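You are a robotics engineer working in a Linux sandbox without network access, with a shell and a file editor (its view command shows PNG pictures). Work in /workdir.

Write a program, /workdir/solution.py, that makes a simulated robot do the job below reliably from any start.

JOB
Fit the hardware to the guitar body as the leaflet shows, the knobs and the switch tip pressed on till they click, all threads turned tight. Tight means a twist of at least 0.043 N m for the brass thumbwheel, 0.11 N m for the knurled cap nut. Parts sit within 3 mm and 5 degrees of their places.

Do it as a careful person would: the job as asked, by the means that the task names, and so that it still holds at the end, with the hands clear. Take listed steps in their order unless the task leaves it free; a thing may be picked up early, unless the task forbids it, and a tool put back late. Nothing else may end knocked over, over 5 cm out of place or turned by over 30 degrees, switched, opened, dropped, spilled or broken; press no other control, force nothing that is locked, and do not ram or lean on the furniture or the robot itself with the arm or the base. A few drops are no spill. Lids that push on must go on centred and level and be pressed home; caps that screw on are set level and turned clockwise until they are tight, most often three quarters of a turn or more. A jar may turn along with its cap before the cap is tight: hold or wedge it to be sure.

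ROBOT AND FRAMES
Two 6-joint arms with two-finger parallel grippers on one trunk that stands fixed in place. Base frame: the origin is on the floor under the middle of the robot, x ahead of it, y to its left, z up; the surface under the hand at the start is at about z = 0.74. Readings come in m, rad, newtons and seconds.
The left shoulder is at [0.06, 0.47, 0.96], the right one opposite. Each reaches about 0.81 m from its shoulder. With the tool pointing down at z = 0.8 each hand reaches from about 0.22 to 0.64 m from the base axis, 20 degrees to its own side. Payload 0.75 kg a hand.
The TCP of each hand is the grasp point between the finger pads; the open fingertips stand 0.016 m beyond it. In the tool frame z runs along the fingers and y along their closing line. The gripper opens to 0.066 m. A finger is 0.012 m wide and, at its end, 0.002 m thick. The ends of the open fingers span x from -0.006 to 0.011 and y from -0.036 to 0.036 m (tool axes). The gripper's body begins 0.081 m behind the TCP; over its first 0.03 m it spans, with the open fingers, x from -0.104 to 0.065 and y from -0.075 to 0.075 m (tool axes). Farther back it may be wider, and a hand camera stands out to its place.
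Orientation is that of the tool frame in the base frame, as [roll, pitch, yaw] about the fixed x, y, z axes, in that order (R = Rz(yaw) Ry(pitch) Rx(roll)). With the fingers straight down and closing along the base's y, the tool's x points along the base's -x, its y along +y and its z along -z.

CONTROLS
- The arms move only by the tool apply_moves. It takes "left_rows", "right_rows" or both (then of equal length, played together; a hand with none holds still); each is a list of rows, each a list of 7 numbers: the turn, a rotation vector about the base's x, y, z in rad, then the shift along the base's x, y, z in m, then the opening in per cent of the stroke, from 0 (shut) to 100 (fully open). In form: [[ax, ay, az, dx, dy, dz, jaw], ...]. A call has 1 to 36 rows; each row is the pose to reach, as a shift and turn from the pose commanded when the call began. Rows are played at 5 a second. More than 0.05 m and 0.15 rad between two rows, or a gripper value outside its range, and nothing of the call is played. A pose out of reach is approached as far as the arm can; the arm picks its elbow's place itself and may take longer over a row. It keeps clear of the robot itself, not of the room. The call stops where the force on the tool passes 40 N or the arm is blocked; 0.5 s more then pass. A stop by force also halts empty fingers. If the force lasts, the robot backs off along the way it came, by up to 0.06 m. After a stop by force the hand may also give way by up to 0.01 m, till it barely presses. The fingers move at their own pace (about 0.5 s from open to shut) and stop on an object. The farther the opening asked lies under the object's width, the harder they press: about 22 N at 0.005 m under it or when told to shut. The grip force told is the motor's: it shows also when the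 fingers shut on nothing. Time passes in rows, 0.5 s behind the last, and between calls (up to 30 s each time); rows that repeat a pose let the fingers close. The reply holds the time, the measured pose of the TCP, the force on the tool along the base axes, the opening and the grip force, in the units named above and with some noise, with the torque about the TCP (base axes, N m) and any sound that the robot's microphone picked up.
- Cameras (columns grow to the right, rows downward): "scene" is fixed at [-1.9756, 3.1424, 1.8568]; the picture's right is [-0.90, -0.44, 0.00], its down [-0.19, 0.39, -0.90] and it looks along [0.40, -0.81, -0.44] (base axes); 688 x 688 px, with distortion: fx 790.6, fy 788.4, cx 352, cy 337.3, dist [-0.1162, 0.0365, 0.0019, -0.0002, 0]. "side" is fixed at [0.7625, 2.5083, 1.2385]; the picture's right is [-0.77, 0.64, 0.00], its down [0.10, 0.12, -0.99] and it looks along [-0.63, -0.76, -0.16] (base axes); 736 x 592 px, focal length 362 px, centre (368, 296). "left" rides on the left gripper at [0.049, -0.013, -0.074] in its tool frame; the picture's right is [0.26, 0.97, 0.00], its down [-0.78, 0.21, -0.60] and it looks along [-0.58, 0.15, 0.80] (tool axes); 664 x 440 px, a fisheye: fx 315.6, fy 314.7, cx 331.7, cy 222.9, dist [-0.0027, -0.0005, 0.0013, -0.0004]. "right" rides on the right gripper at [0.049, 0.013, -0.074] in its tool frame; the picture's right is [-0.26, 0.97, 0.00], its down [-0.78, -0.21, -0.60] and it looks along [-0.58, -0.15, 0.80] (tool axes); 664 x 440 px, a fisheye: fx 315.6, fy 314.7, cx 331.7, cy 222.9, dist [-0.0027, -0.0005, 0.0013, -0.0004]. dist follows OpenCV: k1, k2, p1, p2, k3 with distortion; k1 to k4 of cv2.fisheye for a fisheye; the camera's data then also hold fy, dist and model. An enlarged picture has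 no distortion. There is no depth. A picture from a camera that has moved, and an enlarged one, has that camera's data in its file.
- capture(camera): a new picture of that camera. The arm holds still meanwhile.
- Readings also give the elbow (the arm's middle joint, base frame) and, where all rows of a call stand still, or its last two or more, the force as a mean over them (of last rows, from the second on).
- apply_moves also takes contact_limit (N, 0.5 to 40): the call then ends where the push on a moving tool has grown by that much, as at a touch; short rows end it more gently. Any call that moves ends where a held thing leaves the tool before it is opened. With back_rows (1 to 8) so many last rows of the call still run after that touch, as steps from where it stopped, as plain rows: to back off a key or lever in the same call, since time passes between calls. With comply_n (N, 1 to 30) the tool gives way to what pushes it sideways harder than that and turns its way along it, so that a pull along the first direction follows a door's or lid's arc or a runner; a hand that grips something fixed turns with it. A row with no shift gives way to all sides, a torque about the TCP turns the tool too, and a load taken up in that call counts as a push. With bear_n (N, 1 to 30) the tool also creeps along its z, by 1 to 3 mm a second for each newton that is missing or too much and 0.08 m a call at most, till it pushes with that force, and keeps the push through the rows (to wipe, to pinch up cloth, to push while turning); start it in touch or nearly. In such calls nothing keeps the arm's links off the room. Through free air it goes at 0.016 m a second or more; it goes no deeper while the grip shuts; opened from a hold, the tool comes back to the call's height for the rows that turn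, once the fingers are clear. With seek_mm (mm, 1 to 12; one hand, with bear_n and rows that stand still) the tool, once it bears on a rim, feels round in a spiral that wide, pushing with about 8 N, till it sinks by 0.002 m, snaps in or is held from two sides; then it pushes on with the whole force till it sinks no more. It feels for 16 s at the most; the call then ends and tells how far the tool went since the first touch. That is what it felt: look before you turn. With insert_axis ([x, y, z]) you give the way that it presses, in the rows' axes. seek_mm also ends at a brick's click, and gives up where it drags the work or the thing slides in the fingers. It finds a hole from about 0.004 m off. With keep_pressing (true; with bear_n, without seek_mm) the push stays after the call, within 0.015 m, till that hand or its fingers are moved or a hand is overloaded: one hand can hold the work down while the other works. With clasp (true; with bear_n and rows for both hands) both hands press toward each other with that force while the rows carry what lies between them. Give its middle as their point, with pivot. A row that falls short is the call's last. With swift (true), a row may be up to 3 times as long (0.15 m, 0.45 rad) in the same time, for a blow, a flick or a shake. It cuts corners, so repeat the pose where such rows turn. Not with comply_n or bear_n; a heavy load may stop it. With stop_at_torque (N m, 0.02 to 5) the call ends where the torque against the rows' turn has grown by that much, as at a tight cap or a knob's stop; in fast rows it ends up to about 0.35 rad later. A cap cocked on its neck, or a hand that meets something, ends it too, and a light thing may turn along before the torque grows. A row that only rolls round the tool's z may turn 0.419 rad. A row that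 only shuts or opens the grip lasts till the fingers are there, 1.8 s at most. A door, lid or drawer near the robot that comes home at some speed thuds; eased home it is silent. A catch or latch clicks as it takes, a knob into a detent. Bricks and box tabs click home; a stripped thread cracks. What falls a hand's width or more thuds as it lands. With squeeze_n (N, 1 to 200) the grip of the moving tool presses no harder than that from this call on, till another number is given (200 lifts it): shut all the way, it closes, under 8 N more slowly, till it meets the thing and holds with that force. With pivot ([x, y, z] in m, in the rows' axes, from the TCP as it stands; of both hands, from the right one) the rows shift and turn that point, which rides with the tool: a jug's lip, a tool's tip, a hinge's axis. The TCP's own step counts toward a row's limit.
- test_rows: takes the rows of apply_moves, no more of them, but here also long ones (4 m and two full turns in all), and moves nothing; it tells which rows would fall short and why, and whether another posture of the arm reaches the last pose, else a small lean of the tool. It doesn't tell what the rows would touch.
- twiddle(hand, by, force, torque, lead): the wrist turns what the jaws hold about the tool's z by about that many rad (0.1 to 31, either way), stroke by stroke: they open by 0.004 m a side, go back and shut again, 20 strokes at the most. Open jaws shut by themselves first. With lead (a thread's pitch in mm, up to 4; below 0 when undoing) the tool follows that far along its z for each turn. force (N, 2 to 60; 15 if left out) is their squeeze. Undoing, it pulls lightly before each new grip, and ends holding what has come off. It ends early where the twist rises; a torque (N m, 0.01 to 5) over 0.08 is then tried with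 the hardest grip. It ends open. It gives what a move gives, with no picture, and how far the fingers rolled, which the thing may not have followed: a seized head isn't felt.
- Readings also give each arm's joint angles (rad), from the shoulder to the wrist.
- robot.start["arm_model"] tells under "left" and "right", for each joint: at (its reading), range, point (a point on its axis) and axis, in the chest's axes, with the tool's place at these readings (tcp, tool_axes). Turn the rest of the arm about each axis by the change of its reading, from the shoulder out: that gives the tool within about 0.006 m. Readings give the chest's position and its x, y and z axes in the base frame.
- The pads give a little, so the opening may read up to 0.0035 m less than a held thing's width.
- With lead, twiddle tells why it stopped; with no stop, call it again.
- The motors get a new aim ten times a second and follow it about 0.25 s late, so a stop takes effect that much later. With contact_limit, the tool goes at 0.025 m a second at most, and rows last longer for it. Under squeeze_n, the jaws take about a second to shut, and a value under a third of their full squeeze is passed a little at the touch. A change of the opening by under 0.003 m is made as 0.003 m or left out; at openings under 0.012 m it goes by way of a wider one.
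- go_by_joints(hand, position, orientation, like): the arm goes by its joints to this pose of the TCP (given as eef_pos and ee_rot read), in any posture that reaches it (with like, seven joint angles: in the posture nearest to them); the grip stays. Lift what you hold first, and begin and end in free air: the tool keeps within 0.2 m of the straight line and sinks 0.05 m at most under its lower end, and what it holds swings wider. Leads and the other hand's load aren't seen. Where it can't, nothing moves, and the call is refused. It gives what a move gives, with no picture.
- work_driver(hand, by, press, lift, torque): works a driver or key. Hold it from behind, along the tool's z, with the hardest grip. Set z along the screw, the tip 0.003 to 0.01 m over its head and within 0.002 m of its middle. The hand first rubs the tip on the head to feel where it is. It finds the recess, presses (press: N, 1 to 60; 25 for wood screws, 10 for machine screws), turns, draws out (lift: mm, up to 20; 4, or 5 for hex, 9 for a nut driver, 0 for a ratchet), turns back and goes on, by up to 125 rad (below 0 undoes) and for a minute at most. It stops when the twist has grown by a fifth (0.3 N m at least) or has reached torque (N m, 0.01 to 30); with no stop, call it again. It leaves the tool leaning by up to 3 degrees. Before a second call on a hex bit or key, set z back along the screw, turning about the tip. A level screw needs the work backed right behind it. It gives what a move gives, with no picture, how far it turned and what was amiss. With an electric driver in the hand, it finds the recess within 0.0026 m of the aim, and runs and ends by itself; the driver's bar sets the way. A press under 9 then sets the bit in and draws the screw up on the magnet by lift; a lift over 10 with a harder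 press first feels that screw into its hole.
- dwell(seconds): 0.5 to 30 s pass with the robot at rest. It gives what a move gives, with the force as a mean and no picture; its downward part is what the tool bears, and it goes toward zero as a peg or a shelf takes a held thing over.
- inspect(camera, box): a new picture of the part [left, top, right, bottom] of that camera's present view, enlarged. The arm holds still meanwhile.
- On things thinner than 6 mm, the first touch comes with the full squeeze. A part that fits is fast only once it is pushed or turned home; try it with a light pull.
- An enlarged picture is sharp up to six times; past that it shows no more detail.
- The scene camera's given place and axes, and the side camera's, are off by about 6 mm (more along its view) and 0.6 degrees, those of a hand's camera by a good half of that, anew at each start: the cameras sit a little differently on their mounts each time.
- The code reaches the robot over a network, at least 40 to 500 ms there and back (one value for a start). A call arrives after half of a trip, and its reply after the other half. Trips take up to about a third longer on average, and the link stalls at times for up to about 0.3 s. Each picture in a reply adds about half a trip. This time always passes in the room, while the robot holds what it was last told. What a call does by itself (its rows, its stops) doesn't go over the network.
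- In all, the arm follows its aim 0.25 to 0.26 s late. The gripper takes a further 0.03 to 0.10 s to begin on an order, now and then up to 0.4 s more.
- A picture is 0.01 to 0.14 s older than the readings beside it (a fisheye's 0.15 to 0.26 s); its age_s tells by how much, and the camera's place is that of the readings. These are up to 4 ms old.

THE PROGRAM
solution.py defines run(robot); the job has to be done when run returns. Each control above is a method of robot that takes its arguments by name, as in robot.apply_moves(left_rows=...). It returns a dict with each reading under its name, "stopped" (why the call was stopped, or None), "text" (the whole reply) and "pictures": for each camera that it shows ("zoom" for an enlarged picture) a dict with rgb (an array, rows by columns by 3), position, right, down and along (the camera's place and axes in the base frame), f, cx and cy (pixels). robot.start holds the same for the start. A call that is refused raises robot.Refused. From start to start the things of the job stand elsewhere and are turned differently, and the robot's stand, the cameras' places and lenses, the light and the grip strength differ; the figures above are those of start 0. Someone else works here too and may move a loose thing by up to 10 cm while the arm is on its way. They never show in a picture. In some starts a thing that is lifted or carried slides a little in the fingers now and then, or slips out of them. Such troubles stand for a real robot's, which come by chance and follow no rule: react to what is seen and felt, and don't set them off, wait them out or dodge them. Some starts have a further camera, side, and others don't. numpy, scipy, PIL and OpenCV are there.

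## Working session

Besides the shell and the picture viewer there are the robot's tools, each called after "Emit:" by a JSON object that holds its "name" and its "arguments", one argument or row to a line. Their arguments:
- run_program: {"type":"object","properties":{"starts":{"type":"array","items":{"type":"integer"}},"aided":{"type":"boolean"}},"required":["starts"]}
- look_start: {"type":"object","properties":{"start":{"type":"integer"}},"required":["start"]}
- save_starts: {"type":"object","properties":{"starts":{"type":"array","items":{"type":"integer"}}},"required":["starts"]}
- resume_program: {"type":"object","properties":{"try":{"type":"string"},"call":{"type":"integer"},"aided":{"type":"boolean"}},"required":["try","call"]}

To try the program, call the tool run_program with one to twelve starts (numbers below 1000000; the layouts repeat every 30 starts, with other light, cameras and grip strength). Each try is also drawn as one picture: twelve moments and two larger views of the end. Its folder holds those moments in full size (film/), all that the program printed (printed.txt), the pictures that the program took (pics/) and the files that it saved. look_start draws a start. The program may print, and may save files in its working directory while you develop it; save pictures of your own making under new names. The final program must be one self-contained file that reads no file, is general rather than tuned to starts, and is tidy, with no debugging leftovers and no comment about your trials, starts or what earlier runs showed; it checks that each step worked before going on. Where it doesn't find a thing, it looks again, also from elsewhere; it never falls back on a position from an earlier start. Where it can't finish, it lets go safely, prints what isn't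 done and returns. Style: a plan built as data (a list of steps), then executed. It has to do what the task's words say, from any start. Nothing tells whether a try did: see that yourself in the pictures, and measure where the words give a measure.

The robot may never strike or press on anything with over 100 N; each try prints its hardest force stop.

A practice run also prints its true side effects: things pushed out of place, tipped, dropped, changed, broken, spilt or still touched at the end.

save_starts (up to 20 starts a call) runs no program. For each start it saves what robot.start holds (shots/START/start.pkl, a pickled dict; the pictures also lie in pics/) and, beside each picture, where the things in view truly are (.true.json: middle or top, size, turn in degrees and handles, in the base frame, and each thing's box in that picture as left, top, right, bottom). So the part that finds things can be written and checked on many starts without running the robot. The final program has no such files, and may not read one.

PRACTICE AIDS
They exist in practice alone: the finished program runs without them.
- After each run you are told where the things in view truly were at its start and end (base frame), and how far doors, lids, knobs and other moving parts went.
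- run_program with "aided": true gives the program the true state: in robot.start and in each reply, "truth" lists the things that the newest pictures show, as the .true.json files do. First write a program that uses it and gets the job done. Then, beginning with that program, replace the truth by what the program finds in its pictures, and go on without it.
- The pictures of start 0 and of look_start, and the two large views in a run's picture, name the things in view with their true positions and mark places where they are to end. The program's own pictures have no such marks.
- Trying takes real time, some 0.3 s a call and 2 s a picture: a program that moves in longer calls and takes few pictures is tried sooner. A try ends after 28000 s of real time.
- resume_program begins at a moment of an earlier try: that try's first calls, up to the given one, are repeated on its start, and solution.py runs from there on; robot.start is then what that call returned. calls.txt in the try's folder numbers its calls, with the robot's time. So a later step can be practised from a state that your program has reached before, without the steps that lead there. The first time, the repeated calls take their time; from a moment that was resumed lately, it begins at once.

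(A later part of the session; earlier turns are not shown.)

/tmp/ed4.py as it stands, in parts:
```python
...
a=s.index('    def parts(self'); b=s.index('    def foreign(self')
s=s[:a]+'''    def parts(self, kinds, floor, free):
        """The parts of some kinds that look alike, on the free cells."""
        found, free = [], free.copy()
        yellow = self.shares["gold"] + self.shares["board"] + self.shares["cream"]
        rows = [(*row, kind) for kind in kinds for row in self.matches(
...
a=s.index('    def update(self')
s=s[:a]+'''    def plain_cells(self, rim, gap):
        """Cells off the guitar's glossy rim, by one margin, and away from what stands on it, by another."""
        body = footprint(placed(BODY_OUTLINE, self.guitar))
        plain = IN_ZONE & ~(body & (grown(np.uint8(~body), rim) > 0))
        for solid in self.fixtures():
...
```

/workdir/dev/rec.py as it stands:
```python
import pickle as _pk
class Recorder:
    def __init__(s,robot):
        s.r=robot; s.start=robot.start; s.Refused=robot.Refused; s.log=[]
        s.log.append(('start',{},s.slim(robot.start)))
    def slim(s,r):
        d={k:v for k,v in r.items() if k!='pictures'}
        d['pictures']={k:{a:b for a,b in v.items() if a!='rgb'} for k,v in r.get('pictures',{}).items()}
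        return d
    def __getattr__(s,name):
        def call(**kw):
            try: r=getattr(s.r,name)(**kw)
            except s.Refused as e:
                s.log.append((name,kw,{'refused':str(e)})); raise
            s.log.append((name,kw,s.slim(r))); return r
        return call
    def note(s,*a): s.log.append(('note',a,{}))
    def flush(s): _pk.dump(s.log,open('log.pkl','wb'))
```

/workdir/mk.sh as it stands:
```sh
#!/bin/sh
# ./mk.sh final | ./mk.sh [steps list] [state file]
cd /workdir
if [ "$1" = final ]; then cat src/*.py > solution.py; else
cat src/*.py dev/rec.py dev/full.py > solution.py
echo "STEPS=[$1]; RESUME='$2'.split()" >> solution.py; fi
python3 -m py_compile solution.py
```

```bash
cd /workdir && ./mk.sh && (OMP_NUM_THREADS=1 timeout 500 python3 dev/fake.py 0 2 7  > /tmp/f1.txt 2>&1 & U=1 OMP_NUM_THREADS=1 timeout 500 python3 dev/fake.py 1 12 > /tmp/f2.txt 2>&1; wait; tail -30 /tmp/f1.txt; tail -40 /tmp/f2.txt); ./mk.sh final; cp solution.py /tmp/final_026.py; cp -r src /tmp/src_026; grep -n "#" solution.py | grep -v "^[0-9]*:# -----"
```

```text
0 t791 n435 cpu59 yaw-40 put knob 374,-392; put bridge 422,408 || []
2 t890 n494 cpu39 yaw-32 put knob 374,-400; put tailpiece 506,474; put cap nut 422,-450 tilt 90; put cap nut 422,-450; put cap nut 422,-450 || []
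7 t845 n469 cpu39 yaw-32 put cream pickup 466,448; put black pickup 512,340; put tailpiece 372,352; put switch tip 430,-400 || []
1 t1047 n582 cpu85 yaw-32 put cap nut 430,-400; put thumbwheel 368,-408; put tailpiece 454,352 drop 16 tilt 90; put tailpiece 418,388; put cream pickup 424,394 tilt 90; put cream pickup 424,394; put black pickup 470,370 tilt 90; put black pickup 430,400 || []
12 t1030 n572 cpu56 yaw-32 put cap nut 458,-432; put thumbwheel 406,-338; put bridge 426,400; put tailpiece 470,376 drop 20 tilt 90; put tailpiece 426,400 drop -3; put cream pickup 430,398; put black pickup 430,400; put knob 414,-414 || []
452:# Its frame lies on the top face in the middle of the bridge pickup's cavity, y toward the neck.
565:# A part's frame lies in the middle of its foot, with z up and x along its length.
726:# A tone is the logarithm of green, of red over green and of blue over green, less the cloth's.
923:STIFFNESS = np.array([50, 265, 225, 20, 50, 10])     # of the joints, in N m for each rad
1285:                if BRIDGE in kinds:     # it is told from the tailpiece by its brass saddles
1409:# How high a foreign thing is taken to be: the deck between the arms, their feet, or else a wall.
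1431:        self.missing = None     # a kind of part that is being searched for high and low
1433:        self.leeway = np.ones(GRID_X.shape)     # each cell's distance from the walls
1765:# Poses are given for the right arm and mirrored for the left one.
1780:        self.mishaps = (Trouble, robot.Refused, ValueError, cv2.error)     # the last two: fits that fail
1942:        if part.kind is WHEEL and part.frame[:3, 2] @ guess.frame[:3, 2] < 0:     # its faces look alike
2064:SWING_AREA = 0.015   # the greater, the less a towed guitar swings round
2065:PROBE = 5.5 * MM     # how far past a mouth a part is aimed while it feels for it
2066:HOME = 1.8 * MM      # how much too high a fitted part may seem to sit
2296:        spins_freely = step.kind is WHEEL and height < HOME     # as it does when it is upside down
2441:    seat: np.ndarray = None     # the fitted part's pose in the guitar's frame
2442:    entry: float = 0.0          # the height at which its foot meets the pin or cavity
2443:    depth: float = 0.0          # how far it goes in from there without force
2444:    lean: float = 30 * DEG      # the most that the hand may lean with it
2445:    fingertips: float = 0.0     # the fingertips' height while they turn it
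2446:    torque: float = 0.0         # the twist to turn it to
```

Emit:
{"name": "run_program", "arguments": {
  "starts": [309,315,317,318,300,301,302,303,304,305]
}}

```text
start 309: the program ran to its end; ended at 897 s after 583 calls; force stops 0; side effects: none; picture: runs/026_start309/film.png
truly, at the start (base frame, m): cream pickup middle [0.559, 0.275, 0.753], turned -138.0 degrees; black pickup middle [0.552, 0.414, 0.753], turned -14.0 degrees; bridge middle [0.458, 0.269, 0.747], turned -73.0 degrees; stop tailpiece middle [0.676, 0.412, 0.747], turned -72.0 degrees; brass thumbwheel middle [0.44, -0.296, 0.759], turned 87.0 degrees; brass thumbwheel middle [0.438, -0.341, 0.759], turned 87.0 degrees; knurled cap nut middle [0.585, -0.327, 0.747], turned 133.0 degrees; knurled cap nut middle [0.635, -0.46, 0.747], turned 128.0 degrees; control knob middle [0.635, -0.412, 0.748], turned 151.0 degrees; control knob middle [0.595, -0.267, 0.748], turned 25.0 degrees; switch tip middle [0.376, -0.253, 0.748], turned -114.0 degrees; peg board middle [0.468, -0.343, 0.75], turned -93.0 degrees; guitar body middle [0.568, -0.014, 0.773], turned -90.0 degrees
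truly, at the end (base frame, m): cream pickup middle [0.429, 0.043, 0.781], turned -126.0 degrees; black pickup middle [0.38, -0.025, 0.781], turned -125.0 degrees; bridge middle [0.352, -0.065, 0.797], turned -126.0 degrees; stop tailpiece middle [0.326, -0.102, 0.794], turned -126.0 degrees; brass thumbwheel middle [0.382, -0.086, 0.787], turned 106.0 degrees; brass thumbwheel middle [0.322, -0.043, 0.787], turned 139.0 degrees; knurled cap nut middle [0.292, -0.078, 0.805], turned -30.0 degrees; knurled cap nut middle [0.359, -0.125, 0.805], turned -34.0 degrees; control knob middle [0.234, -0.064, 0.794], turned -141.0 degrees; control knob middle [0.262, -0.005, 0.794], turned 81.0 degrees; switch tip middle [0.314, 0.034, 0.804], turned -70.0 degrees; peg board middle [0.468, -0.343, 0.75], turned -93.0 degrees; pole piece middle [0.225, 0.673, 0.758], turned 90.0 degrees; pole piece middle [0.225, 0.701, 0.758], turned 90.0 degrees; wound coil middle [0.31, 0.705, 0.747], turned -86.0 degrees; pickup cover middle [0.4, 0.7, 0.752], turned -93.0 degrees
done: look over the table
done: bring the guitar body within reach
done: thumbwheel onto the near post
done: thumbwheel onto the far post
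done: bridge onto the posts
done: tailpiece onto the studs
done: cap nut onto the near stud
done: cap nut onto the far stud
done: cream pickup into the neck cavity
done: black pickup into the bridge cavity
done: knob onto the first shaft
done: knob onto the second shaft
done: switch tip onto the lever

start 315: the program ran to its end; ended at 1187 s after 581 calls; force stops 0; side effects: none; picture: runs/026_start315/film.png
truly, at the start (base frame, m): cream pickup middle [0.346, 0.413, 0.753], turned 13.0 degrees; black pickup middle [0.642, 0.339, 0.753], turned 58.0 degrees; bridge middle [0.721, 0.252, 0.747], turned -108.0 degrees; stop tailpiece middle [0.443, 0.35, 0.747], turned 123.0 degrees; brass thumbwheel middle [0.496, -0.277, 0.759], turned 99.0 degrees; brass thumbwheel middle [0.503, -0.321, 0.759], turned 99.0 degrees; knurled cap nut middle [0.67, -0.319, 0.747], turned 2.0 degrees; knurled cap nut middle [0.369, -0.383, 0.747], turned -5.0 degrees; control knob middle [0.413, -0.259, 0.748], turned -73.0 degrees; control knob middle [0.638, -0.45, 0.748], turned -91.0 degrees; switch tip middle [0.364, -0.269, 0.748], turned -121.0 degrees; peg board middle [0.533, -0.316, 0.75], turned -81.0 degrees; guitar body middle [0.568, -0.014, 0.773], turned -90.0 degrees
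truly, at the end (base frame, m): cream pickup middle [0.431, 0.039, 0.781], turned 56.0 degrees; black pickup middle [0.385, -0.031, 0.781], turned 56.0 degrees; bridge middle [0.358, -0.072, 0.797], turned -124.0 degrees; stop tailpiece middle [0.333, -0.11, 0.794], turned 56.0 degrees; brass thumbwheel middle [0.389, -0.092, 0.787], turned 133.0 degrees; brass thumbwheel middle [0.327, -0.051, 0.787], turned 146.0 degrees; knurled cap nut middle [0.367, -0.132, 0.805], turned 174.0 degrees; knurled cap nut middle [0.298, -0.087, 0.805], turned -175.0 degrees; control knob middle [0.266, -0.015, 0.794], turned -16.0 degrees; control knob middle [0.24, -0.075, 0.794], turned -19.0 degrees; switch tip middle [0.317, 0.026, 0.804], turned -79.0 degrees; pole piece middle [0.225, 0.673, 0.758], turned 90.0 degrees; peg board middle [0.531, -0.317, 0.75], turned -81.0 degrees; pole piece middle [0.225, 0.701, 0.758], turned 90.0 degrees; wound coil middle [0.31, 0.705, 0.747], turned -86.0 degrees; pickup cover middle [0.4, 0.7, 0.752], turned -93.0 degrees
done: look over the table
done: bring the guitar body within reach
done: thumbwheel onto the near post
done: thumbwheel onto the far post
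done: bridge onto the posts
done: tailpiece onto the studs
done: cap nut onto the near stud
done: cap nut onto the far stud
done: cream pickup into the neck cavity
done: black pickup into the bridge cavity
done: knob onto the first shaft
done: knob onto the second shaft
done: switch tip onto the lever

start 317: the program ran to its end; ended at 1174 s after 662 calls; force stops 0; side effects: none; picture: runs/026_start317/film.png
truly, at the start (base frame, m): cream pickup middle [0.326, 0.136, 0.753], turned -112.0 degrees; black pickup middle [0.373, 0.27, 0.753], turned -113.0 degrees; bridge middle [0.677, 0.267, 0.747], turned 35.0 degrees; stop tailpiece middle [0.528, 0.264, 0.747], turned -98.0 degrees; brass thumbwheel middle [0.371, -0.307, 0.759], turned 111.0 degrees; brass thumbwheel middle [0.387, -0.349, 0.759], turned 111.0 degrees; knurled cap nut middle [0.419, -0.355, 0.757], turned -118.0 degrees; knurled cap nut middle [0.611, -0.426, 0.747], turned -59.0 degrees; control knob middle [0.654, -0.419, 0.748], turned 74.0 degrees; control knob middle [0.579, -0.265, 0.748], turned 57.0 degrees; guitar body middle [0.568, -0.014, 0.773], turned -90.0 degrees; peg board middle [0.415, -0.339, 0.75], turned -69.0 degrees
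truly, at the end (base frame, m): cream pickup middle [0.434, 0.042, 0.781], turned -125.0 degrees; black pickup middle [0.386, -0.027, 0.781], turned -125.0 degrees; bridge middle [0.359, -0.067, 0.797], turned 55.0 degrees; stop tailpiece middle [0.333, -0.104, 0.794], turned -125.0 degrees; brass thumbwheel middle [0.389, -0.088, 0.787], turned 146.0 degrees; brass thumbwheel middle [0.328, -0.046, 0.787], turned -41.0 degrees; knurled cap nut middle [0.366, -0.128, 0.805], turned 73.0 degrees; knurled cap nut middle [0.299, -0.081, 0.805], turned 144.0 degrees; control knob middle [0.241, -0.068, 0.794], turned 148.0 degrees; control knob middle [0.268, -0.009, 0.794], turned 114.0 degrees; switch tip middle [0.32, 0.031, 0.805], turned -83.0 degrees; peg board middle [0.414, -0.339, 0.75], turned -69.0 degrees; pole piece middle [0.225, 0.673, 0.758], turned 90.0 degrees; pole piece middle [0.225, 0.701, 0.758], turned 90.0 degrees; wound coil middle [0.31, 0.705, 0.747], turned -86.0 degrees; pickup cover middle [0.4, 0.7, 0.752], turned -93.0 degrees
done: look over the table
done: bring the guitar body within reach
done: thumbwheel onto the near post
done: thumbwheel onto the far post
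bridge onto the posts: the bridge slipped out of the fingers
done: bridge onto the posts
done: tailpiece onto the studs
done: cap nut onto the near stud
done: cap nut onto the far stud
done: cream pickup into the neck cavity
done: black pickup into the bridge cavity
done: knob onto the first shaft
done: knob onto the second shaft
done: switch tip onto the lever

start 318: the program ran to its end; ended at 1119 s after 632 calls; force stops 0; side effects: none; picture: runs/026_start318/film.png
truly, at the start (base frame, m): cream pickup middle [0.461, 0.202, 0.753], turned -97.0 degrees; black pickup middle [0.524, 0.373, 0.753], turned -9.0 degrees; bridge middle [0.454, 0.28, 0.747], turned -98.0 degrees; stop tailpiece middle [0.683, 0.215, 0.747], turned -81.0 degrees; brass thumbwheel middle [0.486, -0.375, 0.759], turned 92.0 degrees; brass thumbwheel middle [0.488, -0.42, 0.759], turned 92.0 degrees; knurled cap nut middle [0.607, -0.375, 0.747], turned -173.0 degrees; knurled cap nut middle [0.364, -0.356, 0.747], turned 43.0 degrees; control knob middle [0.646, -0.427, 0.748], turned -95.0 degrees; control knob middle [0.747, -0.408, 0.748], turned -135.0 degrees; switch tip middle [0.67, -0.298, 0.748], turned 130.0 degrees; peg board middle [0.518, -0.419, 0.75], turned -88.0 degrees; guitar body middle [0.568, -0.064, 0.773], turned -90.0 degrees
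truly, at the end (base frame, m): cream pickup middle [0.444, 0.036, 0.781], turned -130.0 degrees; black pickup middle [0.39, -0.029, 0.781], turned 50.0 degrees; bridge middle [0.36, -0.066, 0.797], turned -130.0 degrees; stop tailpiece middle [0.33, -0.101, 0.794], turned -130.0 degrees; brass thumbwheel middle [0.388, -0.089, 0.787], turned 131.0 degrees; brass thumbwheel middle [0.331, -0.042, 0.787], turned 99.0 degrees; knurled cap nut middle [0.362, -0.127, 0.805], turned -2.0 degrees; knurled cap nut middle [0.298, -0.075, 0.805], turned -128.0 degrees; control knob middle [0.274, 0.0, 0.794], turned -33.0 degrees; control knob middle [0.242, -0.057, 0.794], turned -72.0 degrees; switch tip middle [0.329, 0.035, 0.804], turned 166.0 degrees; pole piece middle [0.225, 0.623, 0.758], turned 90.0 degrees; pole piece middle [0.225, 0.651, 0.758], turned 90.0 degrees; peg board middle [0.517, -0.419, 0.75], turned -88.0 degrees; wound coil middle [0.31, 0.655, 0.747], turned -86.0 degrees; drilled block middle [0.225, 0.665, 0.747], turned -90.0 degrees
done: look over the table
done: bring the guitar body within reach
done: thumbwheel onto the near post
done: thumbwheel onto the far post
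done: bridge onto the posts
done: tailpiece onto the studs
done: cap nut onto the near stud
done: cap nut onto the far stud
done: cream pickup into the neck cavity
done: black pickup into the bridge cavity
done: knob onto the first shaft
done: knob onto the second shaft
done: switch tip onto the lever

start 300: the program ran to its end; ended at 997 s after 622 calls; force stops 0; side effects: none; picture: runs/026_start300/film.png
truly, at the start (base frame, m): cream pickup middle [0.628, 0.224, 0.753], turned -101.0 degrees; black pickup middle [0.517, 0.315, 0.753], turned -168.0 degrees; bridge middle [0.338, 0.093, 0.747], turned -95.0 degrees; stop tailpiece middle [0.641, 0.348, 0.747], turned -99.0 degrees; brass thumbwheel middle [0.493, -0.351, 0.759], turned 71.0 degrees; brass thumbwheel middle [0.478, -0.393, 0.759], turned 71.0 degrees; knurled cap nut middle [0.504, -0.31, 0.747], turned 20.0 degrees; knurled cap nut middle [0.413, -0.457, 0.747], turned 167.0 degrees; control knob middle [0.345, -0.047, 0.748], turned -85.0 degrees; control knob middle [0.268, -0.365, 0.748], turned 123.0 degrees; switch tip middle [0.383, -0.33, 0.748], turned -128.0 degrees; peg board middle [0.507, -0.403, 0.75], turned -109.0 degrees; guitar body middle [0.568, -0.064, 0.773], turned -90.0 degrees
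truly, at the end (base frame, m): cream pickup middle [0.448, 0.032, 0.781], turned -129.0 degrees; black pickup middle [0.395, -0.033, 0.781], turned -129.0 degrees; bridge middle [0.365, -0.071, 0.797], turned 51.0 degrees; stop tailpiece middle [0.335, -0.107, 0.794], turned -130.0 degrees; brass thumbwheel middle [0.393, -0.094, 0.787], turned 106.0 degrees; brass thumbwheel middle [0.336, -0.048, 0.787], turned 98.0 degrees; knurled cap nut middle [0.367, -0.133, 0.805], turned 167.0 degrees; knurled cap nut middle [0.304, -0.081, 0.805], turned 10.0 degrees; control knob middle [0.247, -0.063, 0.794], turned -81.0 degrees; control knob middle [0.278, -0.006, 0.794], turned 175.0 degrees; switch tip middle [0.333, 0.029, 0.804], turned -93.0 degrees; peg board middle [0.506, -0.403, 0.75], turned -109.0 degrees; wound coil middle [0.31, 0.655, 0.747], turned -86.0 degrees; drilled block middle [0.225, 0.665, 0.747], turned -90.0 degrees; pickup cover middle [0.4, 0.65, 0.752], turned -93.0 degrees
done: look over the table
done: bring the guitar body within reach
done: thumbwheel onto the near post
done: thumbwheel onto the far post
done: bridge onto the posts
done: tailpiece onto the studs
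done: cap nut onto the near stud
done: cap nut onto the far stud
done: cream pickup into the neck cavity
done: black pickup into the bridge cavity
done: knob onto the first shaft
done: knob onto the second shaft
done: switch tip onto the lever

start 301: the program ran to its end; ended at 1094 s after 718 calls; force stops 0; side effects: none; picture: runs/026_start301/film.png
truly, at the start (base frame, m): cream pickup middle [0.287, 0.2, 0.753], turned 12.0 degrees; black pickup middle [0.503, 0.465, 0.753], turned -135.0 degrees; bridge middle [0.305, 0.323, 0.747], turned -40.0 degrees; stop tailpiece middle [0.601, 0.327, 0.747], turned -76.0 degrees; brass thumbwheel middle [0.6, -0.289, 0.759], turned 65.0 degrees; brass thumbwheel middle [0.581, -0.329, 0.759], turned 65.0 degrees; knurled cap nut middle [0.374, -0.191, 0.747], turned 99.0 degrees; knurled cap nut middle [0.475, -0.452, 0.747], turned -74.0 degrees; control knob middle [0.415, -0.286, 0.748], turned 178.0 degrees; control knob middle [0.344, -0.281, 0.748], turned -2.0 degrees; switch tip middle [0.516, -0.393, 0.748], turned -106.0 degrees; guitar body middle [0.568, -0.014, 0.773], turned -90.0 degrees; peg board middle [0.608, -0.342, 0.75], turned -115.0 degrees
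truly, at the end (base frame, m): cream pickup middle [0.437, 0.038, 0.781], turned 56.0 degrees; black pickup middle [0.389, -0.031, 0.781], turned -124.0 degrees; bridge middle [0.362, -0.071, 0.797], turned 56.0 degrees; stop tailpiece middle [0.336, -0.11, 0.794], turned -124.0 degrees; brass thumbwheel middle [0.393, -0.092, 0.787], turned 86.0 degrees; brass thumbwheel middle [0.332, -0.05, 0.787], turned 104.0 degrees; knurled cap nut middle [0.303, -0.086, 0.805], turned -118.0 degrees; knurled cap nut middle [0.37, -0.132, 0.805], turned 111.0 degrees; control knob middle [0.245, -0.074, 0.794], turned -141.0 degrees; control knob middle [0.271, -0.014, 0.794], turned 39.0 degrees; switch tip middle [0.322, 0.026, 0.804], turned -139.0 degrees; pole piece middle [0.225, 0.673, 0.758], turned 90.0 degrees; wound coil middle [0.31, 0.705, 0.747], turned -86.0 degrees; pickup cover middle [0.4, 0.7, 0.752], turned -93.0 degrees; drilled block middle [0.225, 0.715, 0.747], turned -90.0 degrees; peg board middle [0.607, -0.342, 0.75], turned -114.0 degrees
done: look over the table
done: bring the guitar body within reach
done: thumbwheel onto the near post
done: thumbwheel onto the far post
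done: bridge onto the posts
done: tailpiece onto the studs
done: cap nut onto the near stud
cap nut onto the far stud: the cap nut sits badly in the fingers
done: cap nut onto the far stud
done: cream pickup into the neck cavity
done: black pickup into the bridge cavity
done: knob onto the first shaft
done: knob onto the second shaft
done: switch tip onto the lever

start 302: the program ran to its end; ended at 1354 s after 728 calls; force stops 0; side effects: none; picture: runs/026_start302/film.png
truly, at the start (base frame, m): cream pickup middle [0.556, 0.294, 0.753], turned 72.0 degrees; black pickup middle [0.411, 0.407, 0.753], turned 43.0 degrees; bridge middle [0.609, 0.378, 0.747], turned -112.0 degrees; stop tailpiece middle [0.704, 0.432, 0.747], turned -28.0 degrees; brass thumbwheel middle [0.462, -0.292, 0.759], turned 96.0 degrees; brass thumbwheel middle [0.467, -0.337, 0.759], turned 96.0 degrees; knurled cap nut middle [0.439, -0.408, 0.749], turned -86.0 degrees; knurled cap nut middle [0.683, -0.329, 0.747], turned 115.0 degrees; control knob middle [0.461, -0.506, 0.748], turned -10.0 degrees; control knob middle [0.617, -0.252, 0.748], turned 91.0 degrees; switch tip middle [0.634, -0.431, 0.748], turned 148.0 degrees; peg board middle [0.497, -0.333, 0.75], turned -84.0 degrees; guitar body middle [0.568, -0.014, 0.773], turned -90.0 degrees
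truly, at the end (base frame, m): cream pickup middle [0.441, 0.041, 0.781], turned 56.0 degrees; black pickup middle [0.394, -0.029, 0.781], turned 56.0 degrees; bridge middle [0.367, -0.069, 0.797], turned -124.0 degrees; stop tailpiece middle [0.34, -0.106, 0.794], turned -125.0 degrees; brass thumbwheel middle [0.397, -0.089, 0.787], turned 121.0 degrees; brass thumbwheel middle [0.336, -0.047, 0.787], turned 126.0 degrees; knurled cap nut middle [0.307, -0.083, 0.805], turned 38.0 degrees; knurled cap nut middle [0.375, -0.129, 0.805], turned -52.0 degrees; control knob middle [0.249, -0.07, 0.794], turned 48.0 degrees; control knob middle [0.275, -0.01, 0.794], turned 85.0 degrees; switch tip middle [0.327, 0.03, 0.804], turned -144.0 degrees; peg board middle [0.496, -0.334, 0.75], turned -83.0 degrees; pole piece middle [0.225, 0.673, 0.758], turned 90.0 degrees; pole piece middle [0.225, 0.701, 0.758], turned 90.0 degrees; wound coil middle [0.31, 0.705, 0.747], turned -86.0 degrees; pickup cover middle [0.4, 0.7, 0.752], turned -93.0 degrees
done: look over the table
done: bring the guitar body within reach
done: thumbwheel onto the near post
done: thumbwheel onto the far post
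done: bridge onto the posts
done: tailpiece onto the studs
done: cap nut onto the near stud
cap nut onto the far stud: the cap nut sits badly in the fingers
done: cap nut onto the far stud
done: cream pickup into the neck cavity
done: black pickup into the bridge cavity
done: knob onto the first shaft
done: knob onto the second shaft
done: switch tip onto the lever

start 303: the program ran to its end; ended at 1291 s after 846 calls; force stops 0; side effects: none; picture: runs/026_start303/film.png
truly, at the start (base frame, m): cream pickup middle [0.317, 0.316, 0.753], turned 6.0 degrees; black pickup middle [0.48, 0.377, 0.753], turned -27.0 degrees; bridge middle [0.715, 0.301, 0.747], turned 69.0 degrees; stop tailpiece middle [0.596, 0.29, 0.747], turned 64.0 degrees; brass thumbwheel middle [0.457, -0.285, 0.759], turned 92.0 degrees; brass thumbwheel middle [0.459, -0.33, 0.759], turned 92.0 degrees; knurled cap nut middle [0.569, -0.453, 0.747], turned -107.0 degrees; knurled cap nut middle [0.378, -0.395, 0.747], turned -8.0 degrees; control knob middle [0.337, -0.273, 0.748], turned 95.0 degrees; control knob middle [0.751, -0.282, 0.748], turned -81.0 degrees; switch tip middle [0.572, -0.318, 0.748], turned -158.0 degrees; guitar body middle [0.568, -0.014, 0.773], turned -90.0 degrees; peg board middle [0.489, -0.328, 0.75], turned -88.0 degrees
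truly, at the end (base frame, m): cream pickup middle [0.433, 0.038, 0.781], turned 53.0 degrees; black pickup middle [0.384, -0.029, 0.781], turned -127.0 degrees; bridge middle [0.355, -0.068, 0.797], turned 53.0 degrees; stop tailpiece middle [0.327, -0.105, 0.794], turned 53.0 degrees; brass thumbwheel middle [0.384, -0.09, 0.787], turned 141.0 degrees; brass thumbwheel middle [0.325, -0.045, 0.787], turned 144.0 degrees; knurled cap nut middle [0.36, -0.129, 0.805], turned 78.0 degrees; knurled cap nut middle [0.294, -0.08, 0.805], turned 172.0 degrees; control knob middle [0.266, -0.006, 0.794], turned 135.0 degrees; control knob middle [0.237, -0.065, 0.794], turned -118.0 degrees; switch tip middle [0.319, 0.032, 0.804], turned -106.0 degrees; peg board middle [0.488, -0.329, 0.75], turned -88.0 degrees; pole piece middle [0.225, 0.673, 0.758], turned 90.0 degrees; pole piece middle [0.225, 0.701, 0.758], turned 90.0 degrees; wound coil middle [0.31, 0.705, 0.747], turned -86.0 degrees; drilled block middle [0.225, 0.715, 0.747], turned -90.0 degrees
done: look over the table
done: bring the guitar body within reach
done: thumbwheel onto the near post
done: thumbwheel onto the far post
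done: bridge onto the posts
done: tailpiece onto the studs
done: cap nut onto the near stud
cap nut onto the far stud: the cap nut is not home
cap nut onto the far stud: the cap nut is not home
cap nut onto the far stud: the cap nut is not home
done: cap nut onto the far stud
done: cream pickup into the neck cavity
done: black pickup into the bridge cavity
done: knob onto the first shaft
done: knob onto the second shaft
done: switch tip onto the lever

start 304: the program ran to its end; ended at 1173 s after 718 calls; force stops 0; side effects: none; picture: runs/026_start304/film.png
truly, at the start (base frame, m): cream pickup middle [0.643, 0.291, 0.753], turned -70.0 degrees; black pickup middle [0.357, 0.238, 0.753], turned -128.0 degrees; stop tailpiece middle [0.446, 0.44, 0.747], turned -109.0 degrees; brass thumbwheel middle [0.462, -0.293, 0.759], turned 94.0 degrees; brass thumbwheel middle [0.465, -0.338, 0.759], turned 94.0 degrees; knurled cap nut middle [0.7, -0.304, 0.747], turned 35.0 degrees; knurled cap nut middle [0.54, -0.395, 0.757], turned 7.0 degrees; control knob middle [0.39, -0.434, 0.748], turned -133.0 degrees; control knob middle [0.55, -0.465, 0.748], turned -1.0 degrees; switch tip middle [0.604, -0.398, 0.748], turned 70.0 degrees; guitar body middle [0.568, -0.014, 0.773], turned -90.0 degrees; peg board middle [0.495, -0.336, 0.75], turned -86.0 degrees
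truly, at the end (base frame, m): cream pickup middle [0.434, 0.05, 0.781], turned -125.0 degrees; black pickup middle [0.386, -0.019, 0.781], turned -125.0 degrees; bridge middle [0.358, -0.058, 0.797], turned -125.0 degrees; stop tailpiece middle [0.331, -0.096, 0.794], turned 55.0 degrees; brass thumbwheel middle [0.388, -0.079, 0.787], turned 129.0 degrees; brass thumbwheel middle [0.328, -0.036, 0.787], turned -172.0 degrees; knurled cap nut middle [0.365, -0.119, 0.805], turned -144.0 degrees; knurled cap nut middle [0.298, -0.072, 0.805], turned -110.0 degrees; control knob middle [0.267, 0.001, 0.794], turned -61.0 degrees; control knob middle [0.24, -0.058, 0.794], turned 69.0 degrees; switch tip middle [0.32, 0.04, 0.804], turned 139.0 degrees; peg board middle [0.495, -0.336, 0.75], turned -86.0 degrees; wound coil middle [0.31, 0.705, 0.747], turned -86.0 degrees; drilled block middle [0.225, 0.715, 0.747], turned -90.0 degrees; pickup cover middle [0.4, 0.7, 0.752], turned -93.0 degrees
done: look over the table
done: bring the guitar body within reach
thumbwheel onto the near post: the thumbwheel slipped out of the fingers
done: thumbwheel onto the near post
done: thumbwheel onto the far post
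done: bridge onto the posts
done: tailpiece onto the studs
done: cap nut onto the near stud
done: cap nut onto the far stud
done: cream pickup into the neck cavity
done: black pickup into the bridge cavity
done: knob onto the first shaft
done: knob onto the second shaft
done: switch tip onto the lever

start 305: the program ran to its end; ended at 1617 s after 989 calls; force stops 0; side effects: none; picture: runs/026_start305/film.png
truly, at the start (base frame, m): cream pickup middle [0.544, 0.28, 0.753], turned -69.0 degrees; black pickup middle [0.333, 0.08, 0.753], turned -26.0 degrees; bridge middle [0.453, 0.379, 0.747], turned 87.0 degrees; stop tailpiece middle [0.703, 0.252, 0.747], turned -110.0 degrees; brass thumbwheel middle [0.488, -0.408, 0.759], turned 99.0 degrees; brass thumbwheel middle [0.495, -0.453, 0.759], turned 99.0 degrees; knurled cap nut middle [0.359, -0.097, 0.747], turned -34.0 degrees; knurled cap nut middle [0.675, -0.388, 0.747], turned 130.0 degrees; control knob middle [0.63, -0.464, 0.748], turned 149.0 degrees; control knob middle [0.303, -0.378, 0.748], turned -167.0 degrees; switch tip middle [0.39, -0.3, 0.748], turned -167.0 degrees; guitar body middle [0.568, -0.064, 0.773], turned -90.0 degrees; peg board middle [0.524, -0.448, 0.75], turned -81.0 degrees
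truly, at the end (base frame, m): cream pickup middle [0.443, 0.034, 0.781], turned -129.0 degrees; black pickup middle [0.39, -0.032, 0.781], turned -129.0 degrees; bridge middle [0.36, -0.07, 0.797], turned -129.0 degrees; stop tailpiece middle [0.332, -0.106, 0.794], turned -129.0 degrees; brass thumbwheel middle [0.332, -0.047, 0.787], turned 140.0 degrees; brass thumbwheel middle [0.389, -0.093, 0.787], turned 126.0 degrees; knurled cap nut middle [0.3, -0.08, 0.805], turned 147.0 degrees; knurled cap nut middle [0.364, -0.131, 0.805], turned -38.0 degrees; control knob middle [0.243, -0.063, 0.794], turned -145.0 degrees; control knob middle [0.274, -0.006, 0.794], turned -115.0 degrees; switch tip middle [0.328, 0.03, 0.804], turned -144.0 degrees; pole piece middle [0.225, 0.623, 0.758], turned 90.0 degrees; pole piece middle [0.225, 0.651, 0.758], turned 90.0 degrees; peg board middle [0.523, -0.448, 0.75], turned -81.0 degrees; wound coil middle [0.31, 0.655, 0.747], turned -86.0 degrees; drilled block middle [0.225, 0.665, 0.747], turned -90.0 degrees
done: look over the table
bring the guitar body within reach: the black pickup slipped out of the fingers
done: bring the guitar body within reach
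done: thumbwheel onto the near post
done: thumbwheel onto the far post
done: bridge onto the posts
done: tailpiece onto the studs
cap nut onto the near stud: the cap nut slipped out of the fingers
cap nut onto the near stud: the cap nut is not home
cap nut onto the near stud: the cap nut is not home
done: cap nut onto the near stud
done: cap nut onto the far stud
done: cream pickup into the neck cavity
done: black pickup into the bridge cavity
done: knob onto the first shaft
done: knob onto the second shaft
done: switch tip onto the lever
```

```bash
cd /workdir; ls runs/026_start303 | head; ls runs/026_start303/pics | wc -l; sed -n 1,12p runs/026_start303/calls.txt | cut -c1-300; grep -c . runs/026_start303/calls.txt; for d in runs/026_*; do echo $d $(grep -c -i "snap" $d/calls.txt) $(grep -c -i "thud" $d/calls.txt) $(grep -c -i "torque" $d/calls.txt); done; cat lg.sh
```

```text
calls.txt
film
film.png
pics
printed.txt
solution.py
310
1 2.4 s go_by_joints
2 3.3 s apply_moves
3 3.4 s capture
4 5.4 s go_by_joints
5 6.4 s apply_moves
6 6.4 s capture
7 8.9 s go_by_joints
8 9.9 s dwell
9 10.0 s capture
10 15.4 s go_by_joints
11 16.4 s dwell
12 16.5 s inspect
845
runs/026_start300 0 0 0
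runs/026_start301 0 0 0
runs/026_start302 0 0 0
runs/026_start303 0 0 0
runs/026_start304 0 0 0
runs/026_start305 0 0 0
runs/026_start309 0 0 0
runs/026_start315 0 0 0
runs/026_start317 0 0 0
runs/026_start318 0 0 0
#!/bin/sh
# lg.sh run from to  (call numbers)
awk -v a=$2 -v b=$3 '{n=substr($2,2)+0; if($2~/^#/ && n>=a && n<=b) print; else if($2!~/^#/) print}' /workdir/runs/$1/out.txt | grep -v -e 'grip [0-9][0-9] ' -e 'look_in_hand>' -e 'line_up>' -e 'fetch>' -e 'pick True' -e 'roll to -2.80' | sed 's/ T \[[^]]*\] w [0-9.]*  $//; s/stopped in row.*torque grew.*/TQ/; s/^ *[0-9.]* #/#/; s/  */ /g; s/; the commanded pose.*//' | cut -c1-${4:-220}
```

View /workdir/runs/026_start303/film.png

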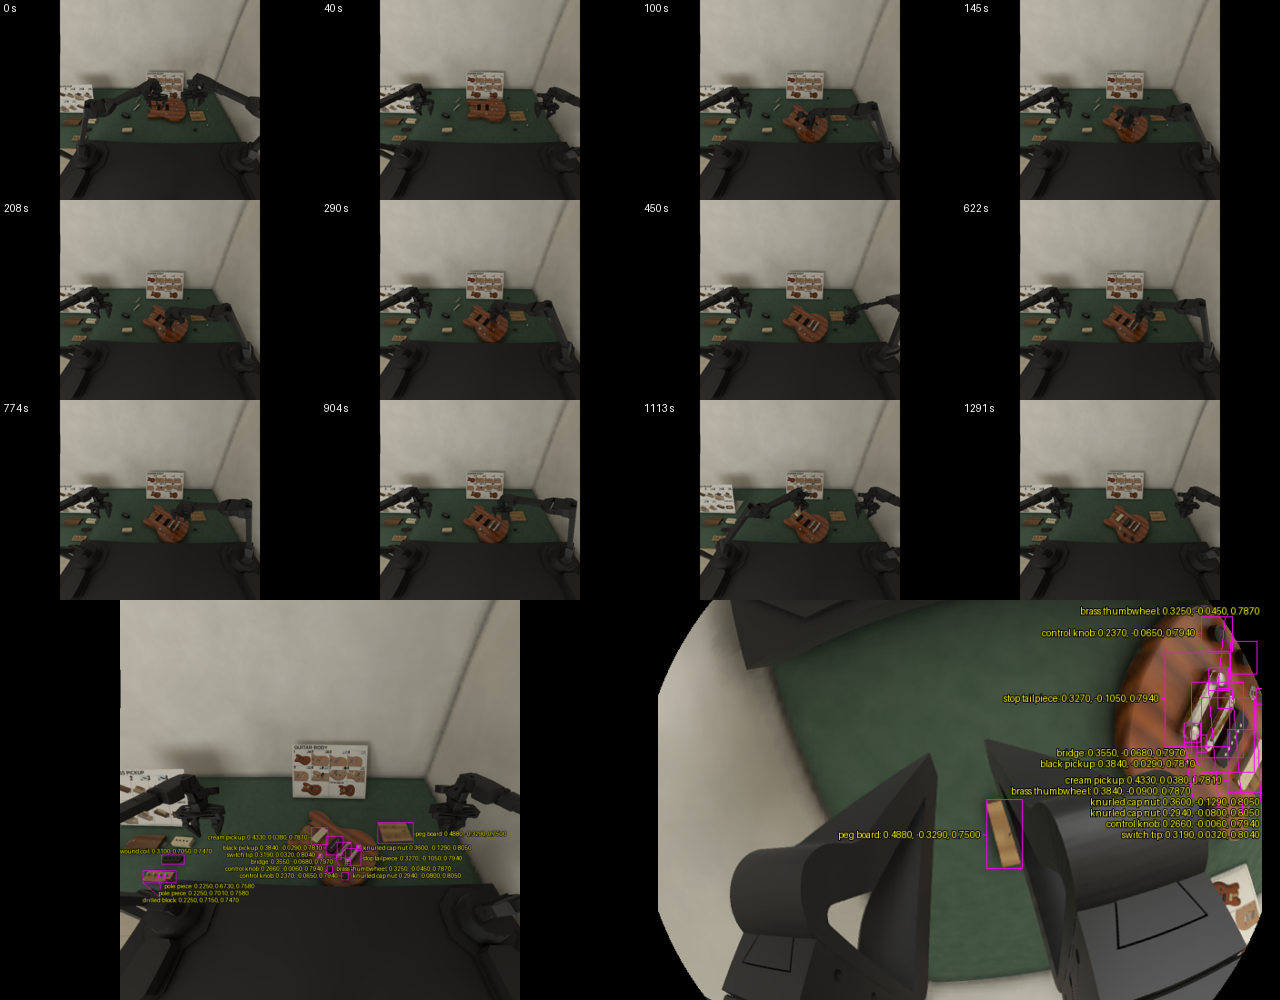

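```bash
cd /workdir && ls runs/026_start303/pics | grep png | sed -n 1,400p | tr '\n' ' ' | cut -c1-3000; echo; cat runs/026_start303/printed.txt | head -30; awk '$1>=380 && $1<=720 {printf "%s:%s:%s ", $1,$2,substr($4,1,4)}' runs/026_start303/calls.txt | cut -c1-6000; cat dev/util.py
```

```text
000_left.png 000_right.png 000_scene.png 000_side.png 003_left.png 007_right.png 010_right.png 014_zoom.png 017_zoom.png 021_zoom.png 027_zoom.png 031_zoom.png 034_zoom.png 039_left.png 042_left.png 046_left.png 049_left.png 053_left.png 056_right.png 060_right.png 063_right.png 067_right.png 070_right.png 074_zoom.png 077_zoom.png 096_right.png 100_zoom.png 103_zoom.png 108_zoom.png 115_zoom.png 119_zoom.png 120_zoom.png 134_zoom.png 178_zoom.png 179_zoom.png 184_zoom.png 188_zoom.png 195_zoom.png 199_zoom.png 200_zoom.png 209_zoom.png 257_zoom.png 258_zoom.png 264_zoom.png 271_zoom.png 276_zoom.png 277_zoom.png 287_zoom.png 288_zoom.png 292_zoom.png 300_zoom.png 304_zoom.png 305_zoom.png 321_zoom.png 322_zoom.png 327_zoom.png 334_zoom.png 338_zoom.png 339_zoom.png 355_zoom.png 397_zoom.png 398_zoom.png 403_zoom.png 409_zoom.png 413_zoom.png 414_zoom.png 432_zoom.png 468_zoom.png 469_zoom.png 473_zoom.png 484_zoom.png 485_zoom.png 493_zoom.png 496_zoom.png 499_right.png 502_right.png 505_right.png 508_right.png 511_right.png 515_zoom.png 516_zoom.png 521_zoom.png 525_zoom.png 529_zoom.png 533_zoom.png 546_zoom.png 555_zoom.png 556_zoom.png 560_zoom.png 569_zoom.png 570_zoom.png 579_zoom.png 582_zoom.png 585_right.png 588_right.png 591_right.png 594_right.png 597_right.png 601_zoom.png 602_zoom.png 606_zoom.png 610_zoom.png 615_zoom.png 619_zoom.png 632_zoom.png 641_zoom.png 642_zoom.png 646_zoom.png 656_zoom.png 657_zoom.png 665_zoom.png 668_zoom.png 671_right.png 674_right.png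 677_right.png 680_right.png 683_right.png 687_zoom.png 688_zoom.png 693_zoom.png 697_zoom.png 701_zoom.png 705_zoom.png 717_zoom.png 727_zoom.png 728_zoom.png 732_zoom.png 747_zoom.png 748_zoom.png 753_zoom.png 759_zoom.png 764_zoom.png 765_zoom.png 773_zoom.png 774_zoom.png 778_zoom.png 785_zoom.png 789_zoom.png 790_zoom.png 800_zoom.png 801_zoom.png 806_zoom.png 813_zoom.png 817_zoom.png 818_zoom.png 833_zoom.png 842_zoom.png 854_zoom.png 861_zoom.png 865_zoom.png 866_zoom.png 879_zoom.png 886_zoom.png 890_zoom.png 891_zoom.png 

done: look over the table
done: bring the guitar body within reach
done: thumbwheel onto the near post
done: thumbwheel onto the far post
done: bridge onto the posts
done: tailpiece onto the studs
done: cap nut onto the near stud
cap nut onto the far stud: the cap nut is not home
cap nut onto the far stud: the cap nut is not home
cap nut onto the far stud: the cap nut is not home
done: cap nut onto the far stud
done: cream pickup into the neck cavity
done: black pickup into the bridge cavity
done: knob onto the first shaft
done: knob onto the second shaft
done: switch tip onto the lever
380:623.7:appl 381:625.1:appl 382:626.5:appl 383:627.6:appl 384:630.4:go_b 385:631.5:appl 386:631.6:insp 387:633.2:appl 388:635.8:appl 389:636.8:appl 390:637.9:appl 391:644.1:appl 392:645.1:appl 393:648.9:appl 394:649.9:appl 395:651.0:appl 396:657.3:appl 397:658.2:appl 398:662.0:appl 399:663.0:appl 400:664.2:appl 401:670.5:appl 402:671.4:appl 403:675.4:appl 404:676.4:appl 405:677.6:appl 406:683.8:appl 407:684.8:appl 408:688.7:appl 409:689.7:appl 410:690.9:appl 411:697.1:appl 412:698.0:appl 413:701.8:appl 414:702.8:appl 415:704.0:appl 416:711.7:appl 417:712.8:appl 418:714.2:appl 419:715.2:appl 420:715.2:insp 421:715.6:insp 422:716.8:appl 423:719.6:go_b 424:720.8:appl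 425:720.9:insp 426:722.5:appl 427:725.1:appl 428:726.0:appl 429:727.0:appl 430:728.2:appl 431:730.6:appl 432:731.8:appl 433:733.2:appl 434:734.1:appl 435:734.2:insp 436:734.5:insp 437:735.5:appl 438:736.7:appl 439:738.1:appl 440:739.1:appl 441:739.8:appl 442:742.8:go_b 443:743.9:dwel 444:743.9:insp 445:746.0:go_b 446:747.1:dwel 447:747.1:insp 448:748.9:go_b 449:750.0:dwel 450:750.0:capt 451:752.0:go_b 452:753.1:dwel 453:753.2:capt 454:754.4:go_b 455:755.4:dwel 456:755.5:capt 457:757.0:go_b 458:758.0:dwel 459:758.1:capt 460:759.6:go_b 461:760.7:dwel 462:760.7:capt 463:766.5:go_b 464:767.7:appl 465:768.7:appl 466:768.8:insp 467:769.1:insp 468:770.9:appl 469:772.5:go_b 470:773.7:appl 471:773.8:insp 472:780.0:appl 473:781.7:go_b 474:782.8:appl 475:782.9:insp 476:789.9:appl 477:792.3:go_b 478:793.4:appl 479:793.5:insp 480:802.4:appl 481:803.8:go_b 482:805.1:appl 483:805.2:insp 484:806.3:appl 485:807.3:appl 486:808.5:appl 487:809.8:appl 488:811.0:appl 489:811.8:appl 490:813.3:appl 491:814.6:appl 492:815.6:appl 493:817.4:go_b 494:818.5:appl 495:818.6:insp 496:820.2:appl 497:822.8:appl 498:823.8:appl 499:825.0:appl 500:827.4:appl 501:828.6:appl 502:830.0:appl 503:831.0:appl 504:831.0:insp 505:831.4:insp 506:832.8:appl 507:834.9:go_b 508:836.0:appl 509:836.1:insp 510:837.7:appl 511:840.3:appl 512:841.3:appl 513:842.5:appl 514:845.1:appl 515:846.5:appl 516:847.9:appl 517:848.9:appl 518:848.9:insp 519:849.2:insp 520:850.3:appl 521:851.5:appl 522:852.8:appl 523:853.8:appl 524:854.6:appl 525:857.3:go_b 526:858.4:dwel 527:858.4:insp 528:860.6:go_b 529:861.7:dwel 530:861.8:insp 531:863.6:go_b 532:864.6:dwel 533:864.7:capt 534:866.7:go_b 535:867.7:dwel 536:867.8:capt 537:869.0:go_b 538:870.0:dwel 539:870.1:capt 540:871.5:go_b 541:872.6:dwel 542:872.6:capt 543:874.2:go_b 544:875.2:dwel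 545:875.3:capt 546:882.0:go_b 547:883.2:appl 548:884.1:appl 549:884.2:insp 550:884.5:insp 551:886.4:appl 552:888.3:go_b 553:889.7:appl 554:889.7:insp 555:895.9:appl 556:897.3:go_b 557:898.5:appl 558:898.6:insp 559:903.8:appl 560:906.3:go_b 561:907.5:appl 562:907.5:insp 563:914.3:appl 564:916.0:go_b 565:917.4:appl 566:917.4:insp 567:918.5:appl 568:919.5:appl 569:920.7:appl 570:921.6:appl 571:923.0:appl 572:924.2:appl 573:925.1:appl 574:926.5:appl 575:927.8:appl 576:928.8:appl 577:930.7:go_b 578:931.9:appl 579:931.9:insp 580:933.6:appl 581:936.1:appl 582:937.1:appl 583:938.3:appl 584:941.3:appl 585:942.4:appl 586:943.8:appl 587:944.8:appl 588:944.8:insp 589:945.1:insp 590:946.4:appl 591:948.4:go_b 592:949.6:appl 593:949.6:insp 594:951.3:appl 595:953.9:appl 596:954.9:appl 597:956.1:appl 598:958.9:appl 599:960.5:appl 600:961.9:appl 601:962.8:appl 602:962.9:insp 603:963.2:insp 604:964.2:appl 605:965.4:appl 606:966.7:appl 607:967.7:appl 608:968.6:appl 609:971.5:go_b 610:972.6:dwel 611:972.6:insp 612:974.8:go_b 613:975.9:dwel 614:975.9:insp 615:977.7:go_b 616:978.8:dwel 617:978.9:capt 618:980.9:go_b 619:981.9:dwel 620:982.0:capt 621:983.2:go_b 622:984.2:dwel 623:984.3:capt 624:985.7:go_b 625:986.8:dwel 626:986.8:capt 627:988.4:go_b 628:989.4:dwel 629:989.5:capt 630:996.9:go_b 631:998.1:appl 632:999.0:appl 633:999.1:insp 634:999.4:insp 635:1001.3:appl 636:1002.9:go_b 637:1004.0:appl 638:1004.1:insp 639:1010.0:appl 640:1011.4:go_b 641:1012.6:appl 642:1012.7:insp 643:1022.3:appl 644:1024.7:go_b 645:1025.8:appl 646:1025.9:insp 647:1035.7:appl 648:1037.5:go_b 649:1038.7:appl 650:1038.8:insp 651:1039.9:appl 652:1040.8:appl 653:1042.0:appl 654:1043.4:appl 655:1044.6:appl 656:1045.3:appl 657:1046.5:appl 658:1047.9:appl 659:1048.8:appl 660:1050.6:go_b 661:1051.8:appl 662:1051.8:insp 663:1053.4:appl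 664:1056.0:appl 665:1057.0:appl 666:1058.2:appl 667:1062.4:appl 668:1063.6:appl 669:1065.0:appl 670:1065.9:appl 671:1066.0:insp 672:1066.2:insp 673:1067.5:appl 674:1069.0:go_b 675:1070.2:appl 676:1070.2:insp 677:1071.9:appl 678:1074.6:appl 679:1075.6:appl 680:1076.8:appl 681:1082.5:appl 682:1083.7:appl 683:1084.4:appl 684:1085.4:appl 685:1086.5:appl 686:1087.6:appl 687:1090.8:appl 688:1091.8:appl 689:1093.2:appl 690:1094.1:appl 691:1094.2:insp 692:1094.5:insp 693:1096.0:appl 694:1097.6:go_b 695:1099.2:go_b 696:1100.8:appl 697:1100.9:insp 698:1103.3:appl 699:1104.3:appl 700:1105.4:appl 701:1106.8:appl 702:1108.4:appl 703:1108.5:insp 704:1109.9:appl 705:1112.5:go_b 706:1113.9:appl 707:1114.0:insp 708:1114.2:insp 709:1115.7:appl 710:1117.2:appl 711:1118.4:appl 712:1119.2:appl 713:1121.0:appl 714:1122.4:appl 715:1123.3:appl 716:1123.4:insp 717:1123.8:insp 718:1125.8:appl 719:1127.7:go_b 720:1129.3:appl 
import pickle, json, glob, os, sys, time
for _f in sorted(glob.glob('/workdir/src/*.py')): exec(compile(open(_f).read(),_f,'exec'))
np.set_printoptions(suppress=True,linewidth=170,precision=3)
def loadlog(run):
    L=pickle.load(open(f'/workdir/runs/{run}/log.pkl','rb'))
    files={}
    for f in sorted(glob.glob(f'/workdir/runs/{run}/pics/*.png'),key=lambda f:int(os.path.basename(f).split('_')[0])):
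        files.setdefault(f.split('_')[-1][:-4],[]).append(f)
    cnt={}
    for name,kw,r in L:
        for k,p in r.get('pictures',{}).items():
            i=cnt.get(k,0); cnt[k]=i+1
            if i<len(files.get(k,[])): p['file']=files[k][i]
    return L
def withrgb(p):
    p=dict(p); p['rgb']=cv2.imread(p['file'])[:,:,::-1]; return p
def campose(p): return pose(p['position'],Rotation.from_matrix(np.array([p['right'],p['down'],p['along']]).T).as_matrix())
def readpose(r,h): return pose(r[h+'_eef_pos'],Rotation.from_euler('xyz',r[h+'_ee_rot']).as_matrix())
def overlay(pic,items=(),sc=1,rot=True,text=None,rad=14):
    im=cv2.resize(np.clip(pic.image[:,:,::-1],0,255).astype(np.uint8),None,fx=sc,fy=sc,interpolation=cv2.INTER_CUBIC if sc>1 else cv2.INTER_AREA)
    for uv,col in items:
        for u in uv:
            if np.abs(u).max()<5000: cv2.circle(im,tuple(np.round(((u+.5)*sc-.5)*16).astype(int).tolist()),rad,col,-1,cv2.LINE_AA,4)
    if rot: im=np.ascontiguousarray(im[::-1,::-1])
    if text: cv2.putText(im,text,(4,14),0,.45,(0,255,255),1,cv2.LINE_AA)
    return im
def edge_overlay(pic,edges,frame,**kw):
    keep,px,_=project_edges(pic,edges.seen_from(frame))
    return overlay(pic,[(px[keep],(0,255,0)),(px[~keep],(255,0,0))],**kw)
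def sheet(ims,cols,out='/tmp/a.png'):
    h=max(i.shape[0] for i in ims);w=max(i.shape[1] for i in ims)
    ims=[cv2.copyMakeBorder(i,0,h-i.shape[0],0,w-i.shape[1],0) for i in ims]
    ims+=[np.zeros_like(ims[0])]*(-len(ims)%cols)
    cv2.imwrite(out,np.vstack([np.hstack(ims[i:i+cols]) for i in range(0,len(ims),cols)]))

def shots(run):
    L=loadlog(run); out=[]
    for i,(n,a,r) in enumerate(L):
        if n=='note' and a[0]=='picture':
            j=i-1
            while L[j][0]=='note': j-=1
            r=L[j][2]; d=dict(a[1]); d.update(run=run,i=j,data=r['pictures'].get('zoom') or r['pictures'][d['side']],truth=r.get('truth')); out.append(d)
    return out
def aspicture(d,fingers=True):
    return Picture(withrgb(d['data']),d['camera'],[carry(inverse(d['mount']),s) for s in finger_solids(d['width'])] if fingers else [])

KINDS={k.name:k for ks in LOOKALIKES for k in ks}
def lp(d): return d and Part(KINDS[d[0]],d[1],d[2])
def shot(run,call):
    d=[s for s in shots(run) if s['call']==call][0]; p=aspicture(d); p.cloth=d['cloth']; return d,p
def part_overlay(p,part,**kw):
    f=inverse(p.camera)@part.frame
    return edge_overlay(p,part.kind.edges(f),f,**kw)
def restore(run,i):
    s=pickle.load(open(f'/workdir/runs/{run}/state{i}.pkl','rb'))
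    S=s['start']
    for p in S['pictures'].values(): p['rgb']=np.zeros((440,664,3))
    class R: start=S; Refused=Exception
    b=Bench(R)
    for k,d in s['arms'].items(): b.arms[k].__dict__.update(d)
    b.arm=b.arms.get(s['arm']); b.tracker.__dict__.update(s['tr']); b.scene.__dict__.update(s['scene']); b.__dict__.update(s['bench'])
    b.tracker.fitted=[lp(p) for p in s['fitted']]; b.scene.loose=[lp(p) for p in s['loose']]
    return b
def arm_at(b,L,s):
    a=b.arms[s['side']]; j=s['i']
    while 'right_eef_pos' not in L[j][2]: j-=1
    a.note(L[j][2]); a.mount=s['mount']; a.cloth=s['cloth']; return a
def gtrue(s):
    G=[t for t in s['truth'] or [] if t['name']=='guitar body']
    if G: G=G[0]; return flat_pose(G['centre'][0],G['centre'][1],.782,np.radians(G['yaw']+90))@pose((.003,-.018,0))
```

```bash
cd /workdir && python3 - <<'E'
import cv2,numpy as np
def sh(run,ids,out):
    ims=[]
    for i in ids:
        im=cv2.imread(f'/workdir/runs/{run}/pics/{i}_zoom.png'); im=cv2.resize(im,(400,400))[::-1,::-1].copy(); cv2.putText(im,str(i),(4,16),0,.6,(0,255,255),2); ims.append(im)
    ims+=[np.zeros_like(ims[0])]*(-len(ims)%4)
    cv2.imwrite(out,np.vstack([np.hstack(ims[i:i+4]) for i in range(0,len(ims),4)]))
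sh('026_start303',[398,432,468,469,473,485,546,556,570,642,728,748],'/tmp/a.png')
E
```

```text
(no output)
```

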